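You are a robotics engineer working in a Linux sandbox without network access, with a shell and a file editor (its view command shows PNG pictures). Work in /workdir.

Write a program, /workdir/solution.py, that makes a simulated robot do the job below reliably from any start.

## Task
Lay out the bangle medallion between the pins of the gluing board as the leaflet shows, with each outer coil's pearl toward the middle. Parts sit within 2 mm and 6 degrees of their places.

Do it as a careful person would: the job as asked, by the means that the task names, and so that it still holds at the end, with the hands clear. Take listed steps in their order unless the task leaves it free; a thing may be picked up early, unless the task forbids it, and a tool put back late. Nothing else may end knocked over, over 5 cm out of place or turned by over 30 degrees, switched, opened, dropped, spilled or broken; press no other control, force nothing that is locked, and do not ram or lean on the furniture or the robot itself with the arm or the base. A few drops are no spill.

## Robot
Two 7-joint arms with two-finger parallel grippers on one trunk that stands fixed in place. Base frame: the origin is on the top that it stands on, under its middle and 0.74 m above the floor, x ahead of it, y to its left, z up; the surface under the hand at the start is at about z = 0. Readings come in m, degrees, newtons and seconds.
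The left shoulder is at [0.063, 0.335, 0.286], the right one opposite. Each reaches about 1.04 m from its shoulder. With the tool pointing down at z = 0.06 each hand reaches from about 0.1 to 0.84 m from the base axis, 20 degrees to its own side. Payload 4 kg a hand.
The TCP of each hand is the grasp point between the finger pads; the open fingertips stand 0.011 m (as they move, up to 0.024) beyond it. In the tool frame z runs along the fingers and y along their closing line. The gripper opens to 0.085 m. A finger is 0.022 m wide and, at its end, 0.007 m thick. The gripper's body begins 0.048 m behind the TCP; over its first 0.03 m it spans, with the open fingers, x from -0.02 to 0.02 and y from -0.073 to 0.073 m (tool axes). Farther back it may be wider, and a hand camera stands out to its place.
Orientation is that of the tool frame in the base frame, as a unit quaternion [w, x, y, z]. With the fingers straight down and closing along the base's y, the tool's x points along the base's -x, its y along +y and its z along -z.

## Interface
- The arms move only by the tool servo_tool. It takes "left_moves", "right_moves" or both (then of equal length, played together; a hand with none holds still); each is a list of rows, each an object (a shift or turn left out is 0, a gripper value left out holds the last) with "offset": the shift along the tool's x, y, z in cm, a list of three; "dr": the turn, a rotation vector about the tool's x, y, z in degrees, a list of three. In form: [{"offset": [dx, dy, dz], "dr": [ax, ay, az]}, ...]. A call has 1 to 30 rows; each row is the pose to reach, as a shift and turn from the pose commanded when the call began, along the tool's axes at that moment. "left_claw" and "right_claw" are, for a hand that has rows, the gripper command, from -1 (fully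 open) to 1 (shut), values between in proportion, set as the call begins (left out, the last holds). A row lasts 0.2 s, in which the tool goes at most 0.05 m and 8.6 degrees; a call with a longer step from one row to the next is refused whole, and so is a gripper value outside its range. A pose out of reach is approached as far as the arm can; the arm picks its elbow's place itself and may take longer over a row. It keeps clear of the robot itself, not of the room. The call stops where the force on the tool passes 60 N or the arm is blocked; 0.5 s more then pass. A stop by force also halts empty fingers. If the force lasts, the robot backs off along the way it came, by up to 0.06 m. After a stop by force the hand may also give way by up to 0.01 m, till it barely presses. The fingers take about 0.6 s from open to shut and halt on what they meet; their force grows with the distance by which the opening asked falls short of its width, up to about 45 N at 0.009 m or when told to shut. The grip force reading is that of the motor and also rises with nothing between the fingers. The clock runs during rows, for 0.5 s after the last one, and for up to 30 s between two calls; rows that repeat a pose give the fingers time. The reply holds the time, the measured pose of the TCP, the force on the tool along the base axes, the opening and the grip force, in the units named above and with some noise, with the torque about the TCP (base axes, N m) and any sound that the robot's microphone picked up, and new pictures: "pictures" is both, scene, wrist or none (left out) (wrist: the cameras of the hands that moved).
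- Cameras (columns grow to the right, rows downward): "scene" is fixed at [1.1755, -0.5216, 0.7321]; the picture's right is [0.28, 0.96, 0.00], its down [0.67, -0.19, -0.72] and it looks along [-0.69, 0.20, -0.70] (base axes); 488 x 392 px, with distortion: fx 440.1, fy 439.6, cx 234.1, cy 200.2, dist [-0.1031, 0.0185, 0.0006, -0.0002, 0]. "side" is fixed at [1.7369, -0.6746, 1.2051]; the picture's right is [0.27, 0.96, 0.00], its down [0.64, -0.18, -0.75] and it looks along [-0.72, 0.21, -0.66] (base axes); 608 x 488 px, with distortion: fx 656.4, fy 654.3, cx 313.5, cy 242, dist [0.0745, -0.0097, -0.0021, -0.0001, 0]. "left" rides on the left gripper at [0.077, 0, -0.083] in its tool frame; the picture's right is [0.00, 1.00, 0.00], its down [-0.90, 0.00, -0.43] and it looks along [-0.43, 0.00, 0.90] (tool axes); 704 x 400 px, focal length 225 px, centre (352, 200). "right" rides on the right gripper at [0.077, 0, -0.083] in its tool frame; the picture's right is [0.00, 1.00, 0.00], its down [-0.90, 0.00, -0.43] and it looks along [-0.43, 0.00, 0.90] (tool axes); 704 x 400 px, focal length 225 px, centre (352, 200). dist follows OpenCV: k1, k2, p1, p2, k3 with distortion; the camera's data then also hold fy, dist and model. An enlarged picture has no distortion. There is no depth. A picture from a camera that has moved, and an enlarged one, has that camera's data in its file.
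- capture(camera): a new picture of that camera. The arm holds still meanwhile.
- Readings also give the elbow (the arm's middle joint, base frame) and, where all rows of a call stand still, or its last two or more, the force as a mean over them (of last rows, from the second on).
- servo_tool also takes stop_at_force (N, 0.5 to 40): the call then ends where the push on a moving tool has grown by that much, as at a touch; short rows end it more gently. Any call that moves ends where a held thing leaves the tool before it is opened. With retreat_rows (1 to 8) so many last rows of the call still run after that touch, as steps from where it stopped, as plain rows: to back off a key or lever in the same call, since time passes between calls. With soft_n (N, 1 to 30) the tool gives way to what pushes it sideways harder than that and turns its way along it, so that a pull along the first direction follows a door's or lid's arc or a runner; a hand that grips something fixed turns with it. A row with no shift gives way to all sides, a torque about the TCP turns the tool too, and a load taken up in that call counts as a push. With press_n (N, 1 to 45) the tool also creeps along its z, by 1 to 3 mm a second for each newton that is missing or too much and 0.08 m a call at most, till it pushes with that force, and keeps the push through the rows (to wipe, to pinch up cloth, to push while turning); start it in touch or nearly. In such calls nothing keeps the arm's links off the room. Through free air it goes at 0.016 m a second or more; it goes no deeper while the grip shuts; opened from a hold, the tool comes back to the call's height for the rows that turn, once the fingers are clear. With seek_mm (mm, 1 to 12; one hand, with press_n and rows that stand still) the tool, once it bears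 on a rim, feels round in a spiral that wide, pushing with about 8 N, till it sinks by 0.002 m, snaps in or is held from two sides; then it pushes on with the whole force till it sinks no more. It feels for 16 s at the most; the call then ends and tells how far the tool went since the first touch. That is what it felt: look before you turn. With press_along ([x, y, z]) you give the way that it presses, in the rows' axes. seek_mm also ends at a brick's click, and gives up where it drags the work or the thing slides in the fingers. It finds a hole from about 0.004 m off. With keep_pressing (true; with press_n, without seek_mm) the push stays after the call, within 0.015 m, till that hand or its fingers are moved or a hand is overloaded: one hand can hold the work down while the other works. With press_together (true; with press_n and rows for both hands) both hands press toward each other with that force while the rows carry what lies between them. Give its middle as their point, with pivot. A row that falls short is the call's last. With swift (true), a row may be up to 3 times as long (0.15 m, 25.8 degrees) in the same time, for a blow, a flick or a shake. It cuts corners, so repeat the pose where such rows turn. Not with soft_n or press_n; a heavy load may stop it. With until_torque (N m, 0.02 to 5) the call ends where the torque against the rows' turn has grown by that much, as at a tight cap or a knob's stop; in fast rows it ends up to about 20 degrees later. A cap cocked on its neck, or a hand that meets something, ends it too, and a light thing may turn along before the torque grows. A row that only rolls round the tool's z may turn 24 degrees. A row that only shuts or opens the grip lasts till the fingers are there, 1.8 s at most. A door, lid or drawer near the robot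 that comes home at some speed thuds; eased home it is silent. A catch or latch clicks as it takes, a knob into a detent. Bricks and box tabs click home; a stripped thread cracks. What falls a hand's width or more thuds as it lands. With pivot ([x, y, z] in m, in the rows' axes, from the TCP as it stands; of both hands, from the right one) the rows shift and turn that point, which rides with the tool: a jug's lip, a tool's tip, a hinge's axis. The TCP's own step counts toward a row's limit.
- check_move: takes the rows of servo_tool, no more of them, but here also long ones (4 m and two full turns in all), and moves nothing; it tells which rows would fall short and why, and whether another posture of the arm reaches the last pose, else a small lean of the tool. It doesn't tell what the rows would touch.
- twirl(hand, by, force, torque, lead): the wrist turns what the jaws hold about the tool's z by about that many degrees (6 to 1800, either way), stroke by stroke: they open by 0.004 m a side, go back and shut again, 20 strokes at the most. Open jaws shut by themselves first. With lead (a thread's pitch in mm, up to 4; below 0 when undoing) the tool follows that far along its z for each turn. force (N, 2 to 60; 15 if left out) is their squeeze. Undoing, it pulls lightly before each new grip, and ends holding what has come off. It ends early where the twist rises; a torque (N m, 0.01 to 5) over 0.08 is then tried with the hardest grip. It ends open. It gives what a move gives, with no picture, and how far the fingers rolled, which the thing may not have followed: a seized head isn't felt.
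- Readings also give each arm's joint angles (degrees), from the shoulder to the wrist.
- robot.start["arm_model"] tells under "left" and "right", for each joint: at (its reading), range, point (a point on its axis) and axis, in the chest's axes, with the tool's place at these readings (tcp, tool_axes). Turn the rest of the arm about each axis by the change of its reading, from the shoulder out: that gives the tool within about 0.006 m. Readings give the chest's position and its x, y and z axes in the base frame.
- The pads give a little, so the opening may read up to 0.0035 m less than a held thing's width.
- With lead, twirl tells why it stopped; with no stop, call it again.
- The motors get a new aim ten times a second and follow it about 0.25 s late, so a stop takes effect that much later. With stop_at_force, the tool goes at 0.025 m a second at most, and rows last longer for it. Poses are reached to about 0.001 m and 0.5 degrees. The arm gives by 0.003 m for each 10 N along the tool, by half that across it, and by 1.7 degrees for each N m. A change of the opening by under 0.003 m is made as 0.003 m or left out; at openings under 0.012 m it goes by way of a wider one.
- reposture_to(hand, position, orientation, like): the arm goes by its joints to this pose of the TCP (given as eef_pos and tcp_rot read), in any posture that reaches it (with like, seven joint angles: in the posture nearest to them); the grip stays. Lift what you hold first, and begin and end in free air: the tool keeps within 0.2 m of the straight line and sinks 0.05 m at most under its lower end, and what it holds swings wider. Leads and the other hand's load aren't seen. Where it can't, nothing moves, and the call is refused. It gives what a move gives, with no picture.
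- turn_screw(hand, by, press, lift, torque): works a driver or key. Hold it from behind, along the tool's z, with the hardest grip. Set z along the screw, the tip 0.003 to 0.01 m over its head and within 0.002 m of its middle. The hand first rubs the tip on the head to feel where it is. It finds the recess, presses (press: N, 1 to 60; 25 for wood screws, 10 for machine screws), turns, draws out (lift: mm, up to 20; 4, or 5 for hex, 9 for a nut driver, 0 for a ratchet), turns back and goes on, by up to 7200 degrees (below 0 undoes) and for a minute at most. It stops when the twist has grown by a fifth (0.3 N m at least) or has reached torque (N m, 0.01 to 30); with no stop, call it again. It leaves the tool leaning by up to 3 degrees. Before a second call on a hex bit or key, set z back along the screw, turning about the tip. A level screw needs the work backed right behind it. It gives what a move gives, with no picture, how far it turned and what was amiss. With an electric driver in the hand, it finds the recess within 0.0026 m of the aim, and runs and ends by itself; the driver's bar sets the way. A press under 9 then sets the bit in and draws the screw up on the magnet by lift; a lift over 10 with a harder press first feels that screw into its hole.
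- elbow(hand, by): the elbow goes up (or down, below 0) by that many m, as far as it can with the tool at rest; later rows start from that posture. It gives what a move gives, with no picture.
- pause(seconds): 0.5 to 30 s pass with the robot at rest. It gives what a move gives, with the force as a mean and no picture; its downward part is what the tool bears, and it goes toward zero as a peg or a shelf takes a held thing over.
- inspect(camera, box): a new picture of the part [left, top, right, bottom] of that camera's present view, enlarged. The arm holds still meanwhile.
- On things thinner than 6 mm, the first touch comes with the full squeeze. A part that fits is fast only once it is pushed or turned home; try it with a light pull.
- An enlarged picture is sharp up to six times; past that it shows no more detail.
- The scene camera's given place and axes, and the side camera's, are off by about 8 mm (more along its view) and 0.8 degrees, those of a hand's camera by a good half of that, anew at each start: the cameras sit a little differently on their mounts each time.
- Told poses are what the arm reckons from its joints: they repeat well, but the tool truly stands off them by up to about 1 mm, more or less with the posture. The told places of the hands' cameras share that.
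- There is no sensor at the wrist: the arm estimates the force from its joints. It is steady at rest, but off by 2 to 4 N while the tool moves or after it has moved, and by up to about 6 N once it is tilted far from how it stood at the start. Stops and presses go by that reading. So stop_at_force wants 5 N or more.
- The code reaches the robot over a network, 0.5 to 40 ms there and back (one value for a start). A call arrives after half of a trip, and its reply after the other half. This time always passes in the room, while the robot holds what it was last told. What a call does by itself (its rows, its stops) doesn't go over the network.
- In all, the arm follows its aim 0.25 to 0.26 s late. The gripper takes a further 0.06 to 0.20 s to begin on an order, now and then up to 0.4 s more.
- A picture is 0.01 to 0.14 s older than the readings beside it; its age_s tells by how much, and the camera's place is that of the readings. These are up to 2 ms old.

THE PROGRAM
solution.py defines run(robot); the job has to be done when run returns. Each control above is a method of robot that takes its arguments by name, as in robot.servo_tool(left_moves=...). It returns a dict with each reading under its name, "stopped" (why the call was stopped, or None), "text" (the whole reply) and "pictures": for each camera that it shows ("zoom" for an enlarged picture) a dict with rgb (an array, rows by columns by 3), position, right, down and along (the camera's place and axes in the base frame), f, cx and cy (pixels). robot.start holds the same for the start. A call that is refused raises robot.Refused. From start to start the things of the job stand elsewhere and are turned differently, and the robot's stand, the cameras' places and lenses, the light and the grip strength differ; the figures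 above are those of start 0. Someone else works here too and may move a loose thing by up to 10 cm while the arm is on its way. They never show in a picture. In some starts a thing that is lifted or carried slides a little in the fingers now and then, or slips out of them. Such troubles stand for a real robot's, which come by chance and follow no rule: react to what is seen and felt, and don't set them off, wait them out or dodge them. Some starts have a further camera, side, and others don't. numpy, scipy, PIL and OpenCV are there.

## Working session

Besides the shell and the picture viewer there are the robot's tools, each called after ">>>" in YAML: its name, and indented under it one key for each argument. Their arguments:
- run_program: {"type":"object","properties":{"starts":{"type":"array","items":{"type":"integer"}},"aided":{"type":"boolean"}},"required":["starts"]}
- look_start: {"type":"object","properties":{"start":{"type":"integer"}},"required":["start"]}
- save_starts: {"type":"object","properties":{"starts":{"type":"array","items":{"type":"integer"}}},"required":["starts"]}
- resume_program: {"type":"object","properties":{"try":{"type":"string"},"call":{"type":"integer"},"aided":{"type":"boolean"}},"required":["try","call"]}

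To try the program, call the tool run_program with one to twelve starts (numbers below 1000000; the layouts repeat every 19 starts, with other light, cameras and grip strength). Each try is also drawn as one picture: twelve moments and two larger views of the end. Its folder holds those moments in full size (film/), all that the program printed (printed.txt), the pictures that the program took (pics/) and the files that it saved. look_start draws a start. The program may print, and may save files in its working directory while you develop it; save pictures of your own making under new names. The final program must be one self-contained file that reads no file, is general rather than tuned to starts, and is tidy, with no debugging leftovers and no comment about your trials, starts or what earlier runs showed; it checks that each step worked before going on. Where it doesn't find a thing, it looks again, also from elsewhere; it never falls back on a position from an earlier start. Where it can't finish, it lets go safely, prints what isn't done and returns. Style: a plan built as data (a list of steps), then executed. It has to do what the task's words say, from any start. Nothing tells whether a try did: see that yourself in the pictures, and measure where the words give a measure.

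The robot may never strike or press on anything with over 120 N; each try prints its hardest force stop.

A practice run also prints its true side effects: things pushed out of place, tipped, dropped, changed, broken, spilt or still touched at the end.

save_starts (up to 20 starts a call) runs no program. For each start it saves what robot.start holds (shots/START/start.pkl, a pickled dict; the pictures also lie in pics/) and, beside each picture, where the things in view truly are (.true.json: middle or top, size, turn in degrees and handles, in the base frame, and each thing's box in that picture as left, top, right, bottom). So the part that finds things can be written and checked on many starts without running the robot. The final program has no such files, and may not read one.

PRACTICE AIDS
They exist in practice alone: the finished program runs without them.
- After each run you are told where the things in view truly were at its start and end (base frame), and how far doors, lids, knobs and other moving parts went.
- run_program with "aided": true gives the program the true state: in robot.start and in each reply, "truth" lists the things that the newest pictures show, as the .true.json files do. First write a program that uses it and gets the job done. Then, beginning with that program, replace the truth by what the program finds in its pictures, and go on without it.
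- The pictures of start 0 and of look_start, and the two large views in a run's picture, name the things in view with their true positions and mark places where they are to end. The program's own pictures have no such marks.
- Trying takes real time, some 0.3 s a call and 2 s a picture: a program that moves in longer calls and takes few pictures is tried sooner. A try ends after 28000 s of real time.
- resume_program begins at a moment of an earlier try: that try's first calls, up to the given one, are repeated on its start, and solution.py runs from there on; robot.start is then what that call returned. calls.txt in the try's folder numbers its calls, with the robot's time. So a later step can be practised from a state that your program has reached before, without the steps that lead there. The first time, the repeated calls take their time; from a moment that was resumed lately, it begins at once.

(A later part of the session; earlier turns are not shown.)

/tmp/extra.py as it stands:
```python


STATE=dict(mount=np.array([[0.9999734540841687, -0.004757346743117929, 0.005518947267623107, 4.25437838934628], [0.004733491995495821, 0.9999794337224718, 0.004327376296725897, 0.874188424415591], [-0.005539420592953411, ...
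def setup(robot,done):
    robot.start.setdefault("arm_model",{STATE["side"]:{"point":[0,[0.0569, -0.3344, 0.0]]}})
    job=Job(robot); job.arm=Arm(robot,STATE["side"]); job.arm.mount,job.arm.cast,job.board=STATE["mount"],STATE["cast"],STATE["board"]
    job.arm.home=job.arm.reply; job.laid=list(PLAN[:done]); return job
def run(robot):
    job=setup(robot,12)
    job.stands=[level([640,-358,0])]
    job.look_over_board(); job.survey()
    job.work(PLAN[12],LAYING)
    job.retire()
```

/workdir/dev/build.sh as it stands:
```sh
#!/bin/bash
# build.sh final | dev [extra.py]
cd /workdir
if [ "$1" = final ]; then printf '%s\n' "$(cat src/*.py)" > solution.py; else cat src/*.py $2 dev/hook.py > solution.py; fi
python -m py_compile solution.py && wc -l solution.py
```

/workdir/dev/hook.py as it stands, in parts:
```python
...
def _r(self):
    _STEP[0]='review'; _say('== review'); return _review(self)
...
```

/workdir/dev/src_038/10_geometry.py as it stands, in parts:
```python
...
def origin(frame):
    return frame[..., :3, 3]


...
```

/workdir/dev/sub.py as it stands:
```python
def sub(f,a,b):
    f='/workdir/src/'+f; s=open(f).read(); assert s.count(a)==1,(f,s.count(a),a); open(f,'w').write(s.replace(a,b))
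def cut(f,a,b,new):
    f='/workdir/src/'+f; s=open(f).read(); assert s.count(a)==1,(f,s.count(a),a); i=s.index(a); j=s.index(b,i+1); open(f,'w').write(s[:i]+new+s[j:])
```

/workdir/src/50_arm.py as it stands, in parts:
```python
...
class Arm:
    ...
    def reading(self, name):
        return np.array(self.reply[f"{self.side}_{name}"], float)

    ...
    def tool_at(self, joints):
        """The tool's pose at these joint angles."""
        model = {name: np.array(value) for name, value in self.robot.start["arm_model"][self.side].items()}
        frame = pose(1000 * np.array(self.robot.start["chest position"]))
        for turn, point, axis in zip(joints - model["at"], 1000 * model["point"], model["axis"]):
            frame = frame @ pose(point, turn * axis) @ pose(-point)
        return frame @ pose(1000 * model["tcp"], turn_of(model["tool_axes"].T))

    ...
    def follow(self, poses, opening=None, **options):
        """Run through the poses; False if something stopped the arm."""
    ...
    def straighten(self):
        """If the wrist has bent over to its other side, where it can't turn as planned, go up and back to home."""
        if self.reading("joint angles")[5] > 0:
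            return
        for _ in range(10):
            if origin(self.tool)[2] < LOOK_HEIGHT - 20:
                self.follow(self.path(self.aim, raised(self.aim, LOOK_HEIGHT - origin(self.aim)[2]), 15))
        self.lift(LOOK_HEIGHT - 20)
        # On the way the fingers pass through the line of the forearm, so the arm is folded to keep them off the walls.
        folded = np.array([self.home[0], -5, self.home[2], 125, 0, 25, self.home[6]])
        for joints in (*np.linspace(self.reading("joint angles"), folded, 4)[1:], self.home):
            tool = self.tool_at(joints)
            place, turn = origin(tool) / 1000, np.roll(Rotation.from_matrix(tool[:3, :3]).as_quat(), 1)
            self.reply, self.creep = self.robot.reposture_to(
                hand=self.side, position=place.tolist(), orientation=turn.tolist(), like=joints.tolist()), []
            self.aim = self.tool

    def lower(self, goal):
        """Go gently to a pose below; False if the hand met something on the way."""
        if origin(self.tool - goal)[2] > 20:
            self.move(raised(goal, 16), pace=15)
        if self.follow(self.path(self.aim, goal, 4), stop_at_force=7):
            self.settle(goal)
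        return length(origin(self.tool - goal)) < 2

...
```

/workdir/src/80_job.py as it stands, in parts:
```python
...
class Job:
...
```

```bash
cd /workdir/dev; cat > e.py <<'E'
from sub import *
cut('50_arm.py','''        folded = np.array(''','''    def lower(self''','''        folded = np.array([self.home[0], 5, self.home[2], 115, 0, 15, self.home[6]])
        for goal in (folded, self.home):
            start = self.reading("joint angles")
            way = np.linspace(start, goal, int(np.abs(goal - start).sum() / 7) + 2)[1:]
            self.aim = self.tool
            self.follow(np.array([self.tool_at(joints) for joints in way]))

''')
E
python e.py; cat > x12.py <<'E'


def run(robot):
    side = 'left' if robot.start['left_eef_pos'][1] > 0.45 else 'right'
    job = Job(robot); arm = job.arm = Arm(robot, side)
    arm.home = np.array([-1, 18, 20, 82, -8, 78, -83.] if side == 'right' else [-24, 17, -7, 82, 2, 78, 90.])
    rep = robot._r.servo_tool
    def logged(**kw):
        r = rep(**kw); print(r[side + '_joint angles'], r[side + '_eef_pos'], r['stopped'], r[side + '_gripper_force'], r['time']); return r
    robot.servo_tool = logged
    print(arm.reading('joint angles'), origin(arm.tool))
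    try: arm.straighten()
    except robot.Refused as e: print(e)
E
./build.sh dev dev/x12.py
```

```text
1715 solution.py
```

>>> resume_program:
  try: "044_start73"
  call: 631

```text
start 73: the program ran to its end; ended at 904 s after 4 calls; force stops 0; side effects: md pompom is still touched; picture: runs/051_start73/film.png
truly, at the start (base frame, m): pink centre piece middle [0.507, -0.239, 0.006], turned 144.0 degrees; pearl coil middle [0.7, -0.413, 0.005], turned -72.0 degrees; pearl coil middle [0.74, -0.483, 0.005], turned 176.0 degrees; pearl coil middle [0.63, -0.503, 0.005], turned -142.0 degrees; pearl coil middle [0.685, -0.55, 0.005], turned -27.0 degrees; pearl coil middle [0.584, -0.557, 0.005], turned 48.0 degrees; pearl coil middle [0.636, -0.604, 0.005], turned -100.0 degrees; pearl coil middle [0.497, -0.633, 0.005], turned 159.0 degrees; pearl coil middle [0.56, -0.615, 0.005], turned 21.0 degrees; thin bangle middle [0.385, -0.196, 0.018], turned 131.0 degrees; thin bangle middle [0.311, -0.261, 0.018], turned 131.0 degrees; thin bangle middle [0.238, -0.326, 0.018], turned 131.0 degrees; loose pearl middle [0.375, -0.298, 0.017], turned 136.0 degrees; hanging ring middle [0.401, -0.358, 0.004], turned -160.0 degrees; tight pompom middle [0.422, -0.267, 0.017], turned 41.0 degrees; gluing board middle [0.497, -0.451, 0.016], turned 135.0 degrees
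truly, at the end (base frame, m): pink centre piece middle [0.507, -0.239, 0.006], turned 144.0 degrees; pearl coil middle [0.7, -0.413, 0.005], turned -72.0 degrees; pearl coil middle [0.74, -0.483, 0.005], turned 176.0 degrees; pearl coil middle [0.531, -0.417, 0.023], turned 43.0 degrees; pearl coil middle [0.685, -0.55, 0.005], turned -27.0 degrees; pearl coil middle [0.584, -0.557, 0.005], turned 48.0 degrees; pearl coil middle [0.636, -0.604, 0.005], turned -100.0 degrees; pearl coil middle [0.497, -0.633, 0.005], turned 159.0 degrees; pearl coil middle [0.56, -0.615, 0.005], turned 21.0 degrees; thin bangle middle [0.385, -0.196, 0.018], turned 131.0 degrees; thin bangle middle [0.311, -0.261, 0.018], turned 131.0 degrees; thin bangle middle [0.238, -0.326, 0.018], turned 131.0 degrees; hanging ring middle [0.401, -0.358, 0.004], turned -160.0 degrees; tight pompom middle [0.505, -0.439, 0.309], turned -43.0 degrees; gluing board middle [0.497, -0.451, 0.016], turned 135.0 degrees; pearl stand middle [0.375, -0.298, 0.007], turned 136.0 degrees
[-40.6  45.8 -13.4 131.3  53.5 -40.    3.6] [ 547.3 -391.2   72.8]
[-50.0, 8.4, -21.5, 115.7, 118.3, -41.1, -82.5] [0.5458, -0.3922, 0.33] None 21.1 890.0
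[-42.0, 7.6, -18.9, 115.1, 51.4, -10.8, -75.1] [0.6198, -0.524, 0.4062] None 20.1 894.6
[-6.7, 4.9, 14.2, 115.0, 0.2, 14.8, -83.1] [0.5575, -0.5163, 0.3314] None 20.1 899.0
[-2.4, 17.9, 17.8, 82.2, -7.2, 77.6, -84.1] [0.5037, -0.4396, 0.326] None 20.1 903.5
real 7 s, 0 pictures
```

>>> resume_program:
  try: "044_start84"
  call: 1010

```text
start 84: the program ran to its end; ended at 1398 s after 5 calls; force stops 0; side effects: md pompom is still touched; picture: runs/052_start84/film.png
truly, at the start (base frame, m): pink centre piece middle [0.268, 0.479, 0.006], turned -44.0 degrees; pearl coil middle [0.509, 0.628, 0.005], turned 32.0 degrees; pearl coil middle [0.631, 0.688, 0.005], turned -110.0 degrees; pearl coil middle [0.544, 0.562, 0.005], turned -41.0 degrees; pearl coil middle [0.58, 0.602, 0.005], turned 79.0 degrees; pearl coil middle [0.591, 0.526, 0.005], turned 164.0 degrees; pearl coil middle [0.674, 0.616, 0.005], turned 13.0 degrees; pearl coil middle [0.692, 0.46, 0.005], turned -135.0 degrees; pearl coil middle [0.662, 0.532, 0.005], turned 133.0 degrees; thin bangle middle [0.257, 0.343, 0.018], turned -137.0 degrees; thin bangle middle [0.324, 0.271, 0.018], turned -137.0 degrees; thin bangle middle [0.391, 0.2, 0.018], turned -137.0 degrees; loose pearl middle [0.415, 0.348, 0.017], turned -127.0 degrees; hanging ring middle [0.377, 0.608, 0.004], turned 164.0 degrees; tight pompom middle [0.46, 0.278, 0.017], turned 56.0 degrees; gluing board middle [0.487, 0.461, 0.016], turned -135.0 degrees
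truly, at the end (base frame, m): pink centre piece middle [0.268, 0.479, 0.006], turned -44.0 degrees; pearl coil middle [0.509, 0.628, 0.005], turned 32.0 degrees; pearl coil middle [0.631, 0.688, 0.005], turned -110.0 degrees; pearl coil middle [0.453, 0.495, 0.023], turned 133.0 degrees; pearl coil middle [0.58, 0.602, 0.005], turned 79.0 degrees; pearl coil middle [0.591, 0.526, 0.005], turned 164.0 degrees; pearl coil middle [0.674, 0.616, 0.005], turned 13.0 degrees; pearl coil middle [0.692, 0.46, 0.005], turned -135.0 degrees; pearl coil middle [0.662, 0.532, 0.005], turned 133.0 degrees; thin bangle middle [0.257, 0.343, 0.018], turned -137.0 degrees; thin bangle middle [0.324, 0.271, 0.018], turned -137.0 degrees; thin bangle middle [0.391, 0.2, 0.018], turned -137.0 degrees; loose pearl middle [0.415, 0.348, 0.017], turned -127.0 degrees; hanging ring middle [0.377, 0.608, 0.004], turned 164.0 degrees; tight pompom middle [0.485, 0.475, 0.315], turned 8.0 degrees; gluing board middle [0.487, 0.461, 0.016], turned -135.0 degrees
[-47.4  24.5  20.   92.8 131.6 -96.3 -48.3] [415.5 533.8 330.6]
[-39.8, 18.0, 10.6, 100.6, 86.7, -59.0, -1.4] [0.6282, 0.5761, 0.4593] None 13.6 1379.7
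[-22.7, 11.2, 12.6, 108.2, 46.6, -22.9, 39.7] [0.6454, 0.6212, 0.475] None 14.0 1384.8
[-61.6, 8.6, -49.3, 114.1, 26.8, 16.4, 65.5] [0.5626, 0.4829, 0.3298] None 13.6 1389.7
[-57.2, 16.8, -48.1, 97.0, 24.2, 50.0, 69.3] [0.5273, 0.516, 0.3119] None 14.4 1393.6
[-52.7, 23.9, -51.2, 81.1, 19.1, 80.5, 74.8] [0.4845, 0.4743, 0.3308] None 14.4 1397.6
real 7 s, 0 pictures
```

```bash
cd /workdir/dev; python - <<'E'
from sub import *
sub('50_arm.py','.sum() / 7) + 2)','.sum() / 4) + 2)')
E
sed -n '/def straighten/,/def lower/p' ../src/50_arm.py; ./build.sh dev dev/x11.py
```

```text
    def straighten(self):
        """If the wrist has bent over to its other side, where it can't turn as planned, go up and back to home."""
        if self.reading("joint angles")[5] > 0:
            return
        for _ in range(10):
            if origin(self.tool)[2] < LOOK_HEIGHT - 20:
                self.follow(self.path(self.aim, raised(self.aim, LOOK_HEIGHT - origin(self.aim)[2]), 15))
        self.lift(LOOK_HEIGHT - 20)
        # On the way the fingers pass through the line of the forearm, so the arm is folded to keep them off the walls.
        folded = np.array([self.home[0], 5, self.home[2], 115, 0, 15, self.home[6]])
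        for goal in (folded, self.home):
            start = self.reading("joint angles")
            way = np.linspace(start, goal, int(np.abs(goal - start).sum() / 4) + 2)[1:]
            self.aim = self.tool
            self.follow(np.array([self.tool_at(joints) for joints in way]))

    def lower(self, goal):
1734 solution.py
```

>>> run_program:
  starts: [91,84,82,73,81,94]
  aided: true

```text
start 91: the program ran to its end; ended at 1434 s after 1168 calls; force stops 0; side effects: none; picture: runs/053_start91/film.png
truly, at the start (base frame, m): pink centre piece middle [0.473, -0.239, 0.006], turned 173.0 degrees; pearl coil middle [0.662, -0.47, 0.005], turned -61.0 degrees; pearl coil middle [0.741, -0.489, 0.005], turned -166.0 degrees; pearl coil middle [0.626, -0.512, 0.005], turned -122.0 degrees; pearl coil middle [0.718, -0.549, 0.005], turned 6.0 degrees; pearl coil middle [0.575, -0.548, 0.005], turned 84.0 degrees; pearl coil middle [0.647, -0.595, 0.005], turned -110.0 degrees; pearl coil middle [0.526, -0.593, 0.005], turned 118.0 degrees; pearl coil middle [0.589, -0.689, 0.005], turned 28.0 degrees; thin bangle middle [0.373, -0.186, 0.018], turned 138.0 degrees; thin bangle middle [0.307, -0.259, 0.018], turned 138.0 degrees; thin bangle middle [0.241, -0.331, 0.018], turned 138.0 degrees; loose pearl middle [0.417, -0.342, 0.017], turned 131.0 degrees; hanging ring middle [0.31, -0.396, 0.004], turned 135.0 degrees; tight pompom middle [0.219, -0.45, 0.017], turned -161.0 degrees; gluing board middle [0.497, -0.451, 0.016], turned 135.0 degrees
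truly, at the end (base frame, m): pink centre piece middle [0.473, -0.239, 0.006], turned 173.0 degrees; pearl coil middle [0.662, -0.47, 0.005], turned -61.0 degrees; pearl coil middle [0.741, -0.489, 0.005], turned -166.0 degrees; pearl coil middle [0.529, -0.418, 0.023], turned 46.0 degrees; pearl coil middle [0.718, -0.549, 0.005], turned 6.0 degrees; pearl coil middle [0.575, -0.548, 0.005], turned 84.0 degrees; pearl coil middle [0.647, -0.595, 0.005], turned -110.0 degrees; pearl coil middle [0.526, -0.593, 0.005], turned 118.0 degrees; pearl coil middle [0.589, -0.689, 0.005], turned 28.0 degrees; thin bangle middle [0.373, -0.186, 0.018], turned 138.0 degrees; thin bangle middle [0.307, -0.259, 0.018], turned 138.0 degrees; thin bangle middle [0.241, -0.331, 0.018], turned 138.0 degrees; loose pearl middle [0.417, -0.342, 0.017], turned 131.0 degrees; hanging ring middle [0.31, -0.396, 0.004], turned 135.0 degrees; tight pompom middle [0.557, -0.389, 0.035], turned 119.0 degrees; gluing board middle [0.496, -0.451, 0.016], turned 135.0 degrees
(55,) tilts [55, 0] end (0, [0.558, -0.39, 0.035]) 
pompom: it doesn't lie on its seat yet.
(80, 70) tilts [147, 78, 7, 0] end (0, [0.557, -0.39, 0.035]) 
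(80,) tilts [78, 0] end (0, [0.557, -0.39, 0.035]) 
pompom: it doesn't lie on its seat yet.
(60, 60, 60) tilts [147, 78, 7, 0] end (0, [0.556, -0.389, 0.035]) 
(60, 62) tilts [147, 78, 0] end (0, [0.556, -0.39, 0.035]) 
pompom: it doesn't lie on its seat yet.
drop tilts [101, 101, 16, 0] end (0, [0.557, -0.39, 0.035]) 
pompom: it doesn't lie on its seat yet.
pompom: it doesn't lie on its seat yet.
pompom: it doesn't lie on its seat yet.
drop tilts [105, 101, 16, 0, 0, 0] end (0, [0.557, -0.389, 0.035]) 
real 852 s, 314 pictures

start 84: the program ran to its end; ended at 1732 s after 1281 calls; force stops 0; side effects: md pompom on the floor; picture: runs/053_start84/film.png
truly, at the start (base frame, m): pink centre piece middle [0.268, 0.479, 0.006], turned -44.0 degrees; pearl coil middle [0.509, 0.628, 0.005], turned 32.0 degrees; pearl coil middle [0.631, 0.688, 0.005], turned -110.0 degrees; pearl coil middle [0.544, 0.562, 0.005], turned -41.0 degrees; pearl coil middle [0.58, 0.602, 0.005], turned 79.0 degrees; pearl coil middle [0.591, 0.526, 0.005], turned 164.0 degrees; pearl coil middle [0.674, 0.616, 0.005], turned 13.0 degrees; pearl coil middle [0.692, 0.46, 0.005], turned -135.0 degrees; pearl coil middle [0.662, 0.532, 0.005], turned 133.0 degrees; thin bangle middle [0.257, 0.343, 0.018], turned -137.0 degrees; thin bangle middle [0.324, 0.271, 0.018], turned -137.0 degrees; thin bangle middle [0.391, 0.2, 0.018], turned -137.0 degrees; loose pearl middle [0.415, 0.348, 0.017], turned -127.0 degrees; hanging ring middle [0.377, 0.608, 0.004], turned 164.0 degrees; tight pompom middle [0.46, 0.278, 0.017], turned 56.0 degrees; gluing board middle [0.487, 0.461, 0.016], turned -135.0 degrees
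truly, at the end (base frame, m): pink centre piece middle [0.268, 0.479, 0.006], turned -44.0 degrees; pearl coil middle [0.509, 0.628, 0.005], turned 32.0 degrees; pearl coil middle [0.631, 0.688, 0.005], turned -110.0 degrees; pearl coil middle [0.453, 0.494, 0.023], turned 134.0 degrees; pearl coil middle [0.58, 0.602, 0.005], turned 79.0 degrees; pearl coil middle [0.591, 0.526, 0.005], turned 164.0 degrees; pearl coil middle [0.674, 0.616, 0.005], turned 13.0 degrees; pearl coil middle [0.692, 0.46, 0.005], turned -135.0 degrees; pearl coil middle [0.662, 0.532, 0.005], turned 133.0 degrees; thin bangle middle [0.257, 0.343, 0.018], turned -137.0 degrees; thin bangle middle [0.324, 0.271, 0.018], turned -137.0 degrees; thin bangle middle [0.391, 0.2, 0.018], turned -137.0 degrees; loose pearl middle [0.415, 0.348, 0.017], turned -127.0 degrees; hanging ring middle [0.377, 0.608, 0.004], turned 164.0 degrees; tight pompom middle [0.031, 0.687, -0.723], turned -149.0 degrees; gluing board middle [0.487, 0.461, 0.016], turned -135.0 degrees
pompom: it doesn't lie on its seat yet.
pompom: it doesn't lie on its seat yet.
pompom: it doesn't lie on its seat yet.
(55,) tilts [55, 9] end (0, [0.426, 0.521, 0.035]) 
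(80, 70) tilts [147, 78, 8] end (0, [0.427, 0.521, 0.035]) 
(80,) tilts [78, 16] end (0, [0.426, 0.522, 0.035]) 
(60, 60, 60) tilts [180, 123, 55, 0] end (0, [0.426, 0.52, 0.035]) 
(60, 62) tilts [124, 55, 2] end (0, [0.426, 0.52, 0.035]) 
pompom: no loose pompom is in sight.
pompom: no loose pompom is in sight.
pompom: no loose pompom is in sight.
pompom: no loose pompom is in sight.
pompom: no loose pompom is in sight.
pompom: no loose pompom is in sight.
pompom: no loose pompom is in sight.
pompom: no loose pompom is in sight.
pompom: no loose pompom is in sight.
pompom: no loose pompom is in sight.
 _STEP[0]=step.name; _say('==',step.name); return _work(self,step,strict)
                                                     ~~~~~^^^^^^^^^^^^^^^^^^
  File "solution.py", line 1528, in work
    part = self.find(step)
  File "solution.py", line 1623, in <lambda>
    job.find = lambda s: (find(s), seen.append(truth()[0]))[0]
                          ~~~~^^^
  File "solution.py", line 1691, in g
    try: r=f(self,*a,**k)
           ~^^^^^^^^^^^^^
  File "solution.py", line 1294, in find
    raise Setback(f"no loose {step.kind.name} is in sight")
<run_path>.Setback: no loose pompom is in sight

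real 1139 s, 413 pictures

start 82: the program ran to its end; ended at 1332 s after 1055 calls; force stops 0; side effects: md pompom is still touched; picture: runs/053_start82/film.png
truly, at the start (base frame, m): pink centre piece middle [0.438, -0.384, 0.006], turned 126.0 degrees; pearl coil middle [0.708, -0.509, 0.005], turned -61.0 degrees; pearl coil middle [0.798, -0.505, 0.005], turned -178.0 degrees; pearl coil middle [0.66, -0.56, 0.005], turned -130.0 degrees; pearl coil middle [0.723, -0.575, 0.005], turned -53.0 degrees; pearl coil middle [0.607, -0.605, 0.005], turned 103.0 degrees; pearl coil middle [0.652, -0.655, 0.005], turned -117.0 degrees; pearl coil middle [0.449, -0.65, 0.005], turned 157.0 degrees; pearl coil middle [0.667, -0.713, 0.005], turned 32.0 degrees; thin bangle middle [0.404, -0.232, 0.018], turned 141.0 degrees; thin bangle middle [0.342, -0.308, 0.018], turned 141.0 degrees; thin bangle middle [0.28, -0.384, 0.018], turned 141.0 degrees; hanging ring middle [0.309, -0.479, 0.004], turned -16.0 degrees; tight pompom middle [0.517, -0.689, 0.017], turned 109.0 degrees; gluing board middle [0.532, -0.486, 0.016], turned 135.0 degrees; medallion leaflet middle [0.247, -0.657, 0.133], turned 139.0 degrees
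truly, at the end (base frame, m): pink centre piece middle [0.438, -0.384, 0.006], turned 126.0 degrees; pearl coil middle [0.708, -0.509, 0.005], turned -61.0 degrees; pearl coil middle [0.798, -0.505, 0.005], turned -178.0 degrees; pearl coil middle [0.565, -0.452, 0.023], turned 48.0 degrees; pearl coil middle [0.723, -0.575, 0.005], turned -53.0 degrees; pearl coil middle [0.607, -0.605, 0.005], turned 103.0 degrees; pearl coil middle [0.652, -0.655, 0.005], turned -117.0 degrees; pearl coil middle [0.449, -0.65, 0.005], turned 157.0 degrees; pearl coil middle [0.667, -0.713, 0.005], turned 32.0 degrees; thin bangle middle [0.404, -0.232, 0.018], turned 141.0 degrees; thin bangle middle [0.342, -0.308, 0.018], turned 141.0 degrees; thin bangle middle [0.28, -0.384, 0.018], turned 141.0 degrees; loose pearl middle [0.64, -0.359, 0.017], turned 114.0 degrees; hanging ring middle [0.309, -0.479, 0.004], turned -16.0 degrees; tight pompom middle [0.519, -0.428, 0.078], turned 0.0 degrees; gluing board middle [0.532, -0.486, 0.016], turned 135.0 degrees
(55,) tilts [55, 0] end (0, [0.591, -0.427, 0.035]) 
pompom: it doesn't lie on its seat yet.
(80, 70) tilts [147, 78, 8, 0] end (0, [0.591, -0.426, 0.035]) 
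pompom: it doesn't lie on its seat yet.
pompom: it doesn't lie on its seat yet.
(80,) tilts [78, 7, 0, 0] end (0, [0.592, -0.425, 0.035]) 
(60, 60, 60) tilts [180, 123, 55, 0] end (0, [0.593, -0.425, 0.035]) 
(60, 62) tilts [123, 55, 0] end (0, [0.593, -0.426, 0.035]) 
drop tilts [56, 55, 0] end (0, [0.592, -0.425, 0.035]) 
^^^^^^^^^^^^^^^^^^^^^^^^^^^^^^^^^^^^^^^^^^^^^^^^^^^^^^^^^
  File "solution.py", line 1146, in travel
    arm.sweep(goal, pace, **options)
    ~~~~~~~~~^^^^^^^^^^^^^^^^^^^^^^^
  File "solution.py", line 724, in sweep
    self.move(stage[-1], pace, **options)
    ~~~~~~~~~^^^^^^^^^^^^^^^^^^^^^^^^^^^^
  File "solution.py", line 718, in move
    raise Setback(f"the arm stopped short ({self.reply['stopped'] or 'out of reach'})")
<run_path>.Setback: the arm stopped short (stopped in row 8 (right hand): the arm was blocked (upper arm on something outside); the commanded pose is now the measured one)

real 788 s, 279 pictures

start 73: the program ran to its end; ended at 1462 s after 1116 calls; force stops 0; side effects: none; picture: runs/053_start73/film.png
truly, at the start (base frame, m): pink centre piece middle [0.507, -0.239, 0.006], turned 144.0 degrees; pearl coil middle [0.7, -0.413, 0.005], turned -72.0 degrees; pearl coil middle [0.74, -0.483, 0.005], turned 176.0 degrees; pearl coil middle [0.63, -0.503, 0.005], turned -142.0 degrees; pearl coil middle [0.685, -0.55, 0.005], turned -27.0 degrees; pearl coil middle [0.584, -0.557, 0.005], turned 48.0 degrees; pearl coil middle [0.636, -0.604, 0.005], turned -100.0 degrees; pearl coil middle [0.497, -0.633, 0.005], turned 159.0 degrees; pearl coil middle [0.56, -0.615, 0.005], turned 21.0 degrees; thin bangle middle [0.385, -0.196, 0.018], turned 131.0 degrees; thin bangle middle [0.311,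 -0.261, 0.018], turned 131.0 degrees; thin bangle middle [0.238, -0.326, 0.018], turned 131.0 degrees; loose pearl middle [0.375, -0.298, 0.017], turned 136.0 degrees; hanging ring middle [0.401, -0.358, 0.004], turned -160.0 degrees; tight pompom middle [0.422, -0.267, 0.017], turned 41.0 degrees; gluing board middle [0.497, -0.451, 0.016], turned 135.0 degrees
truly, at the end (base frame, m): pink centre piece middle [0.507, -0.239, 0.006], turned 144.0 degrees; pearl coil middle [0.7, -0.413, 0.005], turned -72.0 degrees; pearl coil middle [0.74, -0.483, 0.005], turned 176.0 degrees; pearl coil middle [0.53, -0.418, 0.023], turned 47.0 degrees; pearl coil middle [0.685, -0.55, 0.005], turned -27.0 degrees; pearl coil middle [0.584, -0.557, 0.005], turned 48.0 degrees; pearl coil middle [0.636, -0.604, 0.005], turned -100.0 degrees; pearl coil middle [0.497, -0.633, 0.005], turned 159.0 degrees; pearl coil middle [0.56, -0.615, 0.005], turned 21.0 degrees; thin bangle middle [0.385, -0.196, 0.018], turned 131.0 degrees; thin bangle middle [0.311, -0.261, 0.018], turned 131.0 degrees; thin bangle middle [0.238, -0.326, 0.018], turned 131.0 degrees; loose pearl middle [0.375, -0.298, 0.017], turned 136.0 degrees; hanging ring middle [0.398, -0.358, 0.004], turned -159.0 degrees; tight pompom middle [0.558, -0.39, 0.035], turned 57.0 degrees; gluing board middle [0.497, -0.451, 0.016], turned 135.0 degrees
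(55,) tilts [55, 1] end (0, [0.558, -0.39, 0.035]) 
(80, 70) tilts [147, 78, 2] end (0, [0.557, -0.391, 0.035]) 
(80,) tilts [78, 4] end (0, [0.557, -0.39, 0.035]) 
(60, 60, 60) tilts [180, 123, 55, 0] end (0, [0.557, -0.39, 0.035]) 
(60, 62) tilts [123, 55, 0] end (0, [0.557, -0.391, 0.035]) 
drop tilts [78, 78, 10] end (0, [0.557, -0.391, 0.035]) 
drop tilts [147, 147, 78, 1] end (0, [0.558, -0.39, 0.035]) 
real 892 s, 305 pictures

start 81: the program ran to its end; ended at 1891 s after 1410 calls; force stops 0; side effects: md pompom on the floor; picture: runs/053_start81/film.png
truly, at the start (base frame, m): pink centre piece middle [0.302, 0.409, 0.006], turned -66.0 degrees; pearl coil middle [0.509, 0.624, 0.005], turned 48.0 degrees; pearl coil middle [0.589, 0.66, 0.005], turned -70.0 degrees; pearl coil middle [0.537, 0.574, 0.005], turned -34.0 degrees; pearl coil middle [0.622, 0.613, 0.005], turned 44.0 degrees; pearl coil middle [0.605, 0.519, 0.005], turned 162.0 degrees; pearl coil middle [0.744, 0.447, 0.005], turned -34.0 degrees; pearl coil middle [0.663, 0.323, 0.005], turned -156.0 degrees; pearl coil middle [0.709, 0.505, 0.005], turned 130.0 degrees; thin bangle middle [0.287, 0.283, 0.018], turned -132.0 degrees; thin bangle middle [0.359, 0.217, 0.018], turned -132.0 degrees; thin bangle middle [0.431, 0.151, 0.018], turned -132.0 degrees; loose pearl middle [0.432, 0.317, 0.017], turned -129.0 degrees; hanging ring middle [0.439, 0.595, 0.004], turned -53.0 degrees; tight pompom middle [0.537, 0.211, 0.017], turned -80.0 degrees; bangle rest middle [0.359, 0.217, 0.008], turned -132.0 degrees
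truly, at the end (base frame, m): pink centre piece middle [0.302, 0.409, 0.006], turned -66.0 degrees; pearl coil middle [0.509, 0.624, 0.005], turned 48.0 degrees; pearl coil middle [0.589, 0.66, 0.005], turned -70.0 degrees; pearl coil middle [0.489, 0.46, 0.023], turned 134.0 degrees; pearl coil middle [0.622, 0.613, 0.005], turned 44.0 degrees; pearl coil middle [0.605, 0.519, 0.005], turned 162.0 degrees; pearl coil middle [0.744, 0.447, 0.005], turned -34.0 degrees; pearl coil middle [0.663, 0.323, 0.005], turned -156.0 degrees; pearl coil middle [0.709, 0.505, 0.005], turned 130.0 degrees; thin bangle middle [0.287, 0.283, 0.018], turned -132.0 degrees; thin bangle middle [0.359, 0.217, 0.018], turned -132.0 degrees; thin bangle middle [0.431, 0.151, 0.018], turned -132.0 degrees; loose pearl middle [0.432, 0.317, 0.017], turned -129.0 degrees; hanging ring middle [0.439, 0.595, 0.004], turned -53.0 degrees; tight pompom middle [0.036, 0.645, -0.723], turned 179.0 degrees; gluing board middle [0.522, 0.426, 0.016], turned -135.0 degrees
pompom: it doesn't lie on its seat yet.
(55,) tilts [55, 1, 0] end (0, [0.462, 0.486, 0.035]) 
(80, 70) tilts [147, 78, 6] end (0, [0.462, 0.486, 0.035]) 
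(80,) tilts [78, 7] end (0, [0.462, 0.486, 0.035]) 
pompom: it doesn't lie on its seat yet.
(60, 60, 60) tilts [180, 123, 55, 0, 0] end (0, [0.462, 0.486, 0.035]) 
(60, 62) tilts [123, 55, 1] end (0, [0.461, 0.487, 0.035]) 
pompom: it doesn't lie on its seat yet.
drop tilts [101, 101, 12, 0] end (0, [0.462, 0.487, 0.035]) 
pompom: no loose pompom is in sight.
pompom: no loose pompom is in sight.
pompom: no loose pompom is in sight.
pompom: no loose pompom is in sight.
pompom: no loose pompom is in sight.
pompom: no loose pompom is in sight.
pompom: no loose pompom is in sight.
pompom: no loose pompom is in sight.
pompom: no loose pompom is in sight.
pompom: no loose pompom is in sight.
 _STEP[0]=step.name; _say('==',step.name); return _work(self,step,strict)
                                                     ~~~~~^^^^^^^^^^^^^^^^^^
  File "solution.py", line 1528, in work
    part = self.find(step)
  File "solution.py", line 1623, in <lambda>
    job.find = lambda s: (find(s), seen.append(truth()[0]))[0]
                          ~~~~^^^
  File "solution.py", line 1691, in g
    try: r=f(self,*a,**k)
           ~^^^^^^^^^^^^^
  File "solution.py", line 1294, in find
    raise Setback(f"no loose {step.kind.name} is in sight")
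<run_path>.Setback: no loose pompom is in sight

real 1262 s, 451 pictures

start 94: the program ran to its end; ended at 1685 s after 1209 calls; force stops 0; side effects: md pompom on the floor; picture: runs/053_start94/film.png
truly, at the start (base frame, m): pink centre piece middle [0.306, 0.448, 0.006], turned -119.0 degrees; pearl coil middle [0.404, 0.621, 0.005], turned 23.0 degrees; pearl coil middle [0.532, 0.678, 0.005], turned -133.0 degrees; pearl coil middle [0.536, 0.587, 0.005], turned -40.0 degrees; pearl coil middle [0.601, 0.669, 0.005], turned 47.0 degrees; pearl coil middle [0.501, 0.627, 0.005], turned -165.0 degrees; pearl coil middle [0.6, 0.557, 0.005], turned -16.0 degrees; pearl coil middle [0.668, 0.484, 0.005], turned -135.0 degrees; pearl coil middle [0.672, 0.566, 0.005], turned 97.0 degrees; thin bangle middle [0.237, 0.339, 0.018], turned -134.0 degrees; thin bangle middle [0.307, 0.271, 0.018], turned -134.0 degrees; thin bangle middle [0.377, 0.202, 0.018], turned -134.0 degrees; loose pearl middle [0.323, 0.351, 0.017], turned -162.0 degrees; hanging ring middle [0.39, 0.379, 0.004], turned -51.0 degrees; tight pompom middle [0.461, 0.247, 0.017], turned -20.0 degrees; gluing board middle [0.487, 0.461, 0.016], turned -135.0 degrees
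truly, at the end (base frame, m): pink centre piece middle [0.306, 0.448, 0.006], turned -119.0 degrees; pearl coil middle [0.404, 0.621, 0.005], turned 23.0 degrees; pearl coil middle [0.532, 0.678, 0.005], turned -133.0 degrees; pearl coil middle [0.451, 0.495, 0.023], turned 135.0 degrees; pearl coil middle [0.601, 0.669, 0.005], turned 47.0 degrees; pearl coil middle [0.501, 0.627, 0.005], turned -165.0 degrees; pearl coil middle [0.6, 0.557, 0.005], turned -16.0 degrees; pearl coil middle [0.668, 0.484, 0.005], turned -135.0 degrees; pearl coil middle [0.672, 0.566, 0.005], turned 97.0 degrees; thin bangle middle [0.237, 0.339, 0.018], turned -134.0 degrees; thin bangle middle [0.307, 0.271, 0.018], turned -134.0 degrees; thin bangle middle [0.377, 0.202, 0.018], turned -134.0 degrees; loose pearl middle [0.323, 0.351, 0.017], turned -162.0 degrees; hanging ring middle [0.39, 0.379, 0.004], turned -51.0 degrees; tight pompom middle [0.304, 0.648, -0.723], turned -12.0 degrees; gluing board middle [0.487, 0.461, 0.016], turned -135.0 degrees
coil 5: it doesn't lie on its seat yet.
(55,) tilts [55, 0] end (0, [0.426, 0.52, 0.035]) 
pompom: it doesn't lie on its seat yet.
(80, 70) tilts [147, 78, 4, 0] end (0, [0.426, 0.522, 0.035]) 
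(80,) tilts [78, 3] end (0, [0.425, 0.521, 0.035]) 
(60, 60, 60) tilts [180, 123, 55, 0] end (0, [0.426, 0.521, 0.035]) 
(60, 62) tilts [123, 55, 0] end (0, [0.426, 0.521, 0.035]) 
pompom: no loose pompom is in sight.
pompom: no loose pompom is in sight.
pompom: no loose pompom is in sight.
pompom: no loose pompom is in sight.
pompom: no loose pompom is in sight.
pompom: no loose pompom is in sight.
pompom: no loose pompom is in sight.
pompom: no loose pompom is in sight.
pompom: no loose pompom is in sight.
pompom: no loose pompom is in sight.
 _STEP[0]=step.name; _say('==',step.name); return _work(self,step,strict)
                                                     ~~~~~^^^^^^^^^^^^^^^^^^
  File "solution.py", line 1528, in work
    part = self.find(step)
  File "solution.py", line 1623, in <lambda>
    job.find = lambda s: (find(s), seen.append(truth()[0]))[0]
                          ~~~~^^^
  File "solution.py", line 1691, in g
    try: r=f(self,*a,**k)
           ~^^^^^^^^^^^^^
  File "solution.py", line 1294, in find
    raise Setback(f"no loose {step.kind.name} is in sight")
<run_path>.Setback: no loose pompom is in sight

real 1144 s, 394 pictures
```

```bash
cd /workdir; grep -n -B8 "STOPPED" runs/053_start82/trace.txt | cut -c1-330 | tail -14; grep -h "STOPPED" runs/053_start*/trace.txt | cut -c1-200; grep -h "  grip" runs/053_start*/trace.txt | grep -o "lean[0-9]*" | sort | uniq -c; grep -h "blocked" runs/0[34]*/trace.txt | grep STOPPED | cut -c1-420
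```

```text
820-  grip p[ 600.4 -426.8   50.3] h170 tw180 lean25 wr681 op 51.0 held [-15.1  -0.   26.8] cpu 5.8
821-  view 277 pick c1043 t1314 p[ 600.4 -427.3   75.4] h170 tw180 lean25 wr683 q [ -6  66  13  44 -10  96   5] F [-2.3 -3.  -0.8] op 51.1/0
822-    locate pompom at [ 576.4 -422.1   29.3] yaw 35.5 lean 80.0 moved [ 0.6  0.4 -3.1] -0.0 share 0.97/70 TRUTH d[-15.6   2.9] z11
823-  grip p[ 602.3 -426.7   46.5] h170 tw180 lean30 wr706 op 51.0 held [-14.2  -0.   28. ] cpu 4.8
824-  view 278 pick c1045 t1320 p[ 602.  -426.2   74.8] h170 tw180 lean30 wr706 q [ -7  72  13  33 -10 106   4] F [-3.1 -3.   0.5] op 51.1/0
825-    locate pompom at [ 576.1 -422.2   30.3] yaw 35.5 lean 80.0 moved [-0.2 -0.1  1. ] 0.0 share 0.96/69 TRUTH d[-15.9   2.8] z12
826-    lower True err [ 0.2 -0.2 -0.1] F [-1.1 -1.9 -1.4]
827-    picked op 39.8/16 [-14.4  -0.6  28.1]
828:    STOPPED stopped in row 8 (right hand): the arm was blocked (upper arm on something outside); the commanded pose is now the measured one p[ 512.2 -434.1   90.6] h-140 tw261 lean46 wr369 goal p[ 508.9 -434.4   92.2] h-138 tw265 lean50 wr375 q [-77.  58. -56. 120.  -6.  10.  89.] F [-3.  -3.8 -3.1]
    STOPPED stopped in row 8 (right hand): the arm was blocked (upper arm on something outside); the commanded pose is now the measured one p[ 512.2 -434.1   90.6] h-140 tw261 lean46 wr369 goal p[ 508
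     32 lean0
      2 lean10
      2 lean15
      8 lean20
     21 lean25
     52 lean30
     16 lean35
     11 lean40
      4 lean45
      4 lean5
      3 lean50
      2 lean55
    STOPPED stopped in row 10 (right hand): the arm was blocked (upper arm on something outside); the commanded pose is now the measured one p[ 485.3 -438.3   83.1] h-132 tw261 lean28 wr390 goal p[ 483.6 -450.1   74.4] h-107 tw290 lean35 wr469 q [-75.  59. -69. 116.  52.  33.  31.] F [ 0.   0.5 -0.2]
    STOPPED stopped in row 10 (right hand): the arm was blocked (upper arm on something outside); the commanded pose is now the measured one p[ 545.8 -394.3   74.2] h-155 tw236 lean54 wr304 goal p[ 545.5 -395.2   75.1] h-156 tw238 lean57 wr300 q [-74.  72. -62. 132. -11. -26.  90.] F [-2.2 -1.3  2.9]
```

```bash
cd /workdir; dev/build.sh final; awk 'length>120{print FILENAME": "FNR}' solution.py; python -m pyflakes solution.py 2>&1 | head; cp solution.py dev/final_v4.py; rm -rf dev/src_054; cp -r src dev/src_054; cat dev/final_check.py
```

```text
1596 solution.py
python3.13: No module named pyflakes
# measures the parts against the board in the review pictures of a run (no calibration needed)
from env import *
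def pic(f):
    j=json.load(open(f[:-4]+'.json')); return View(dict(j,rgb=cv2.imread(f)[...,::-1]))
def files(run): return {int(f.split('/')[-1].split('_')[0]):f for f in glob.glob(f'/workdir/runs/{run}/pics/*.png')}
def rel(run,nb,npart,step,board):
    F=files(run); vb,vp=pic(F[nb]),pic(F[npart]); taken=[s.seat for s in PLAN]
    b=refit_board(vb,board,taken); b=fit([vb],board_curves(vb,b.frame,taken),b.frame,(3,3,1,1),(1.5,1,0.7))
    p=locate(vp,step.kind,b.frame@step.seat,6)
    m=inverse(b.frame@step.seat)@p.frame
    return origin(m).round(1),round(yaw_of(m),1),round(lean_of(m),1),round(b.share,2),b.count
if __name__=='__main__':
    B=level([497,-451,18],-135)
    print(rel('031_start61',539,540,PLAN[7],B),rel('031_start61',539,538,PLAN[7],B))
    F=files('031_start63'); print(sorted(F)[-14:])
```

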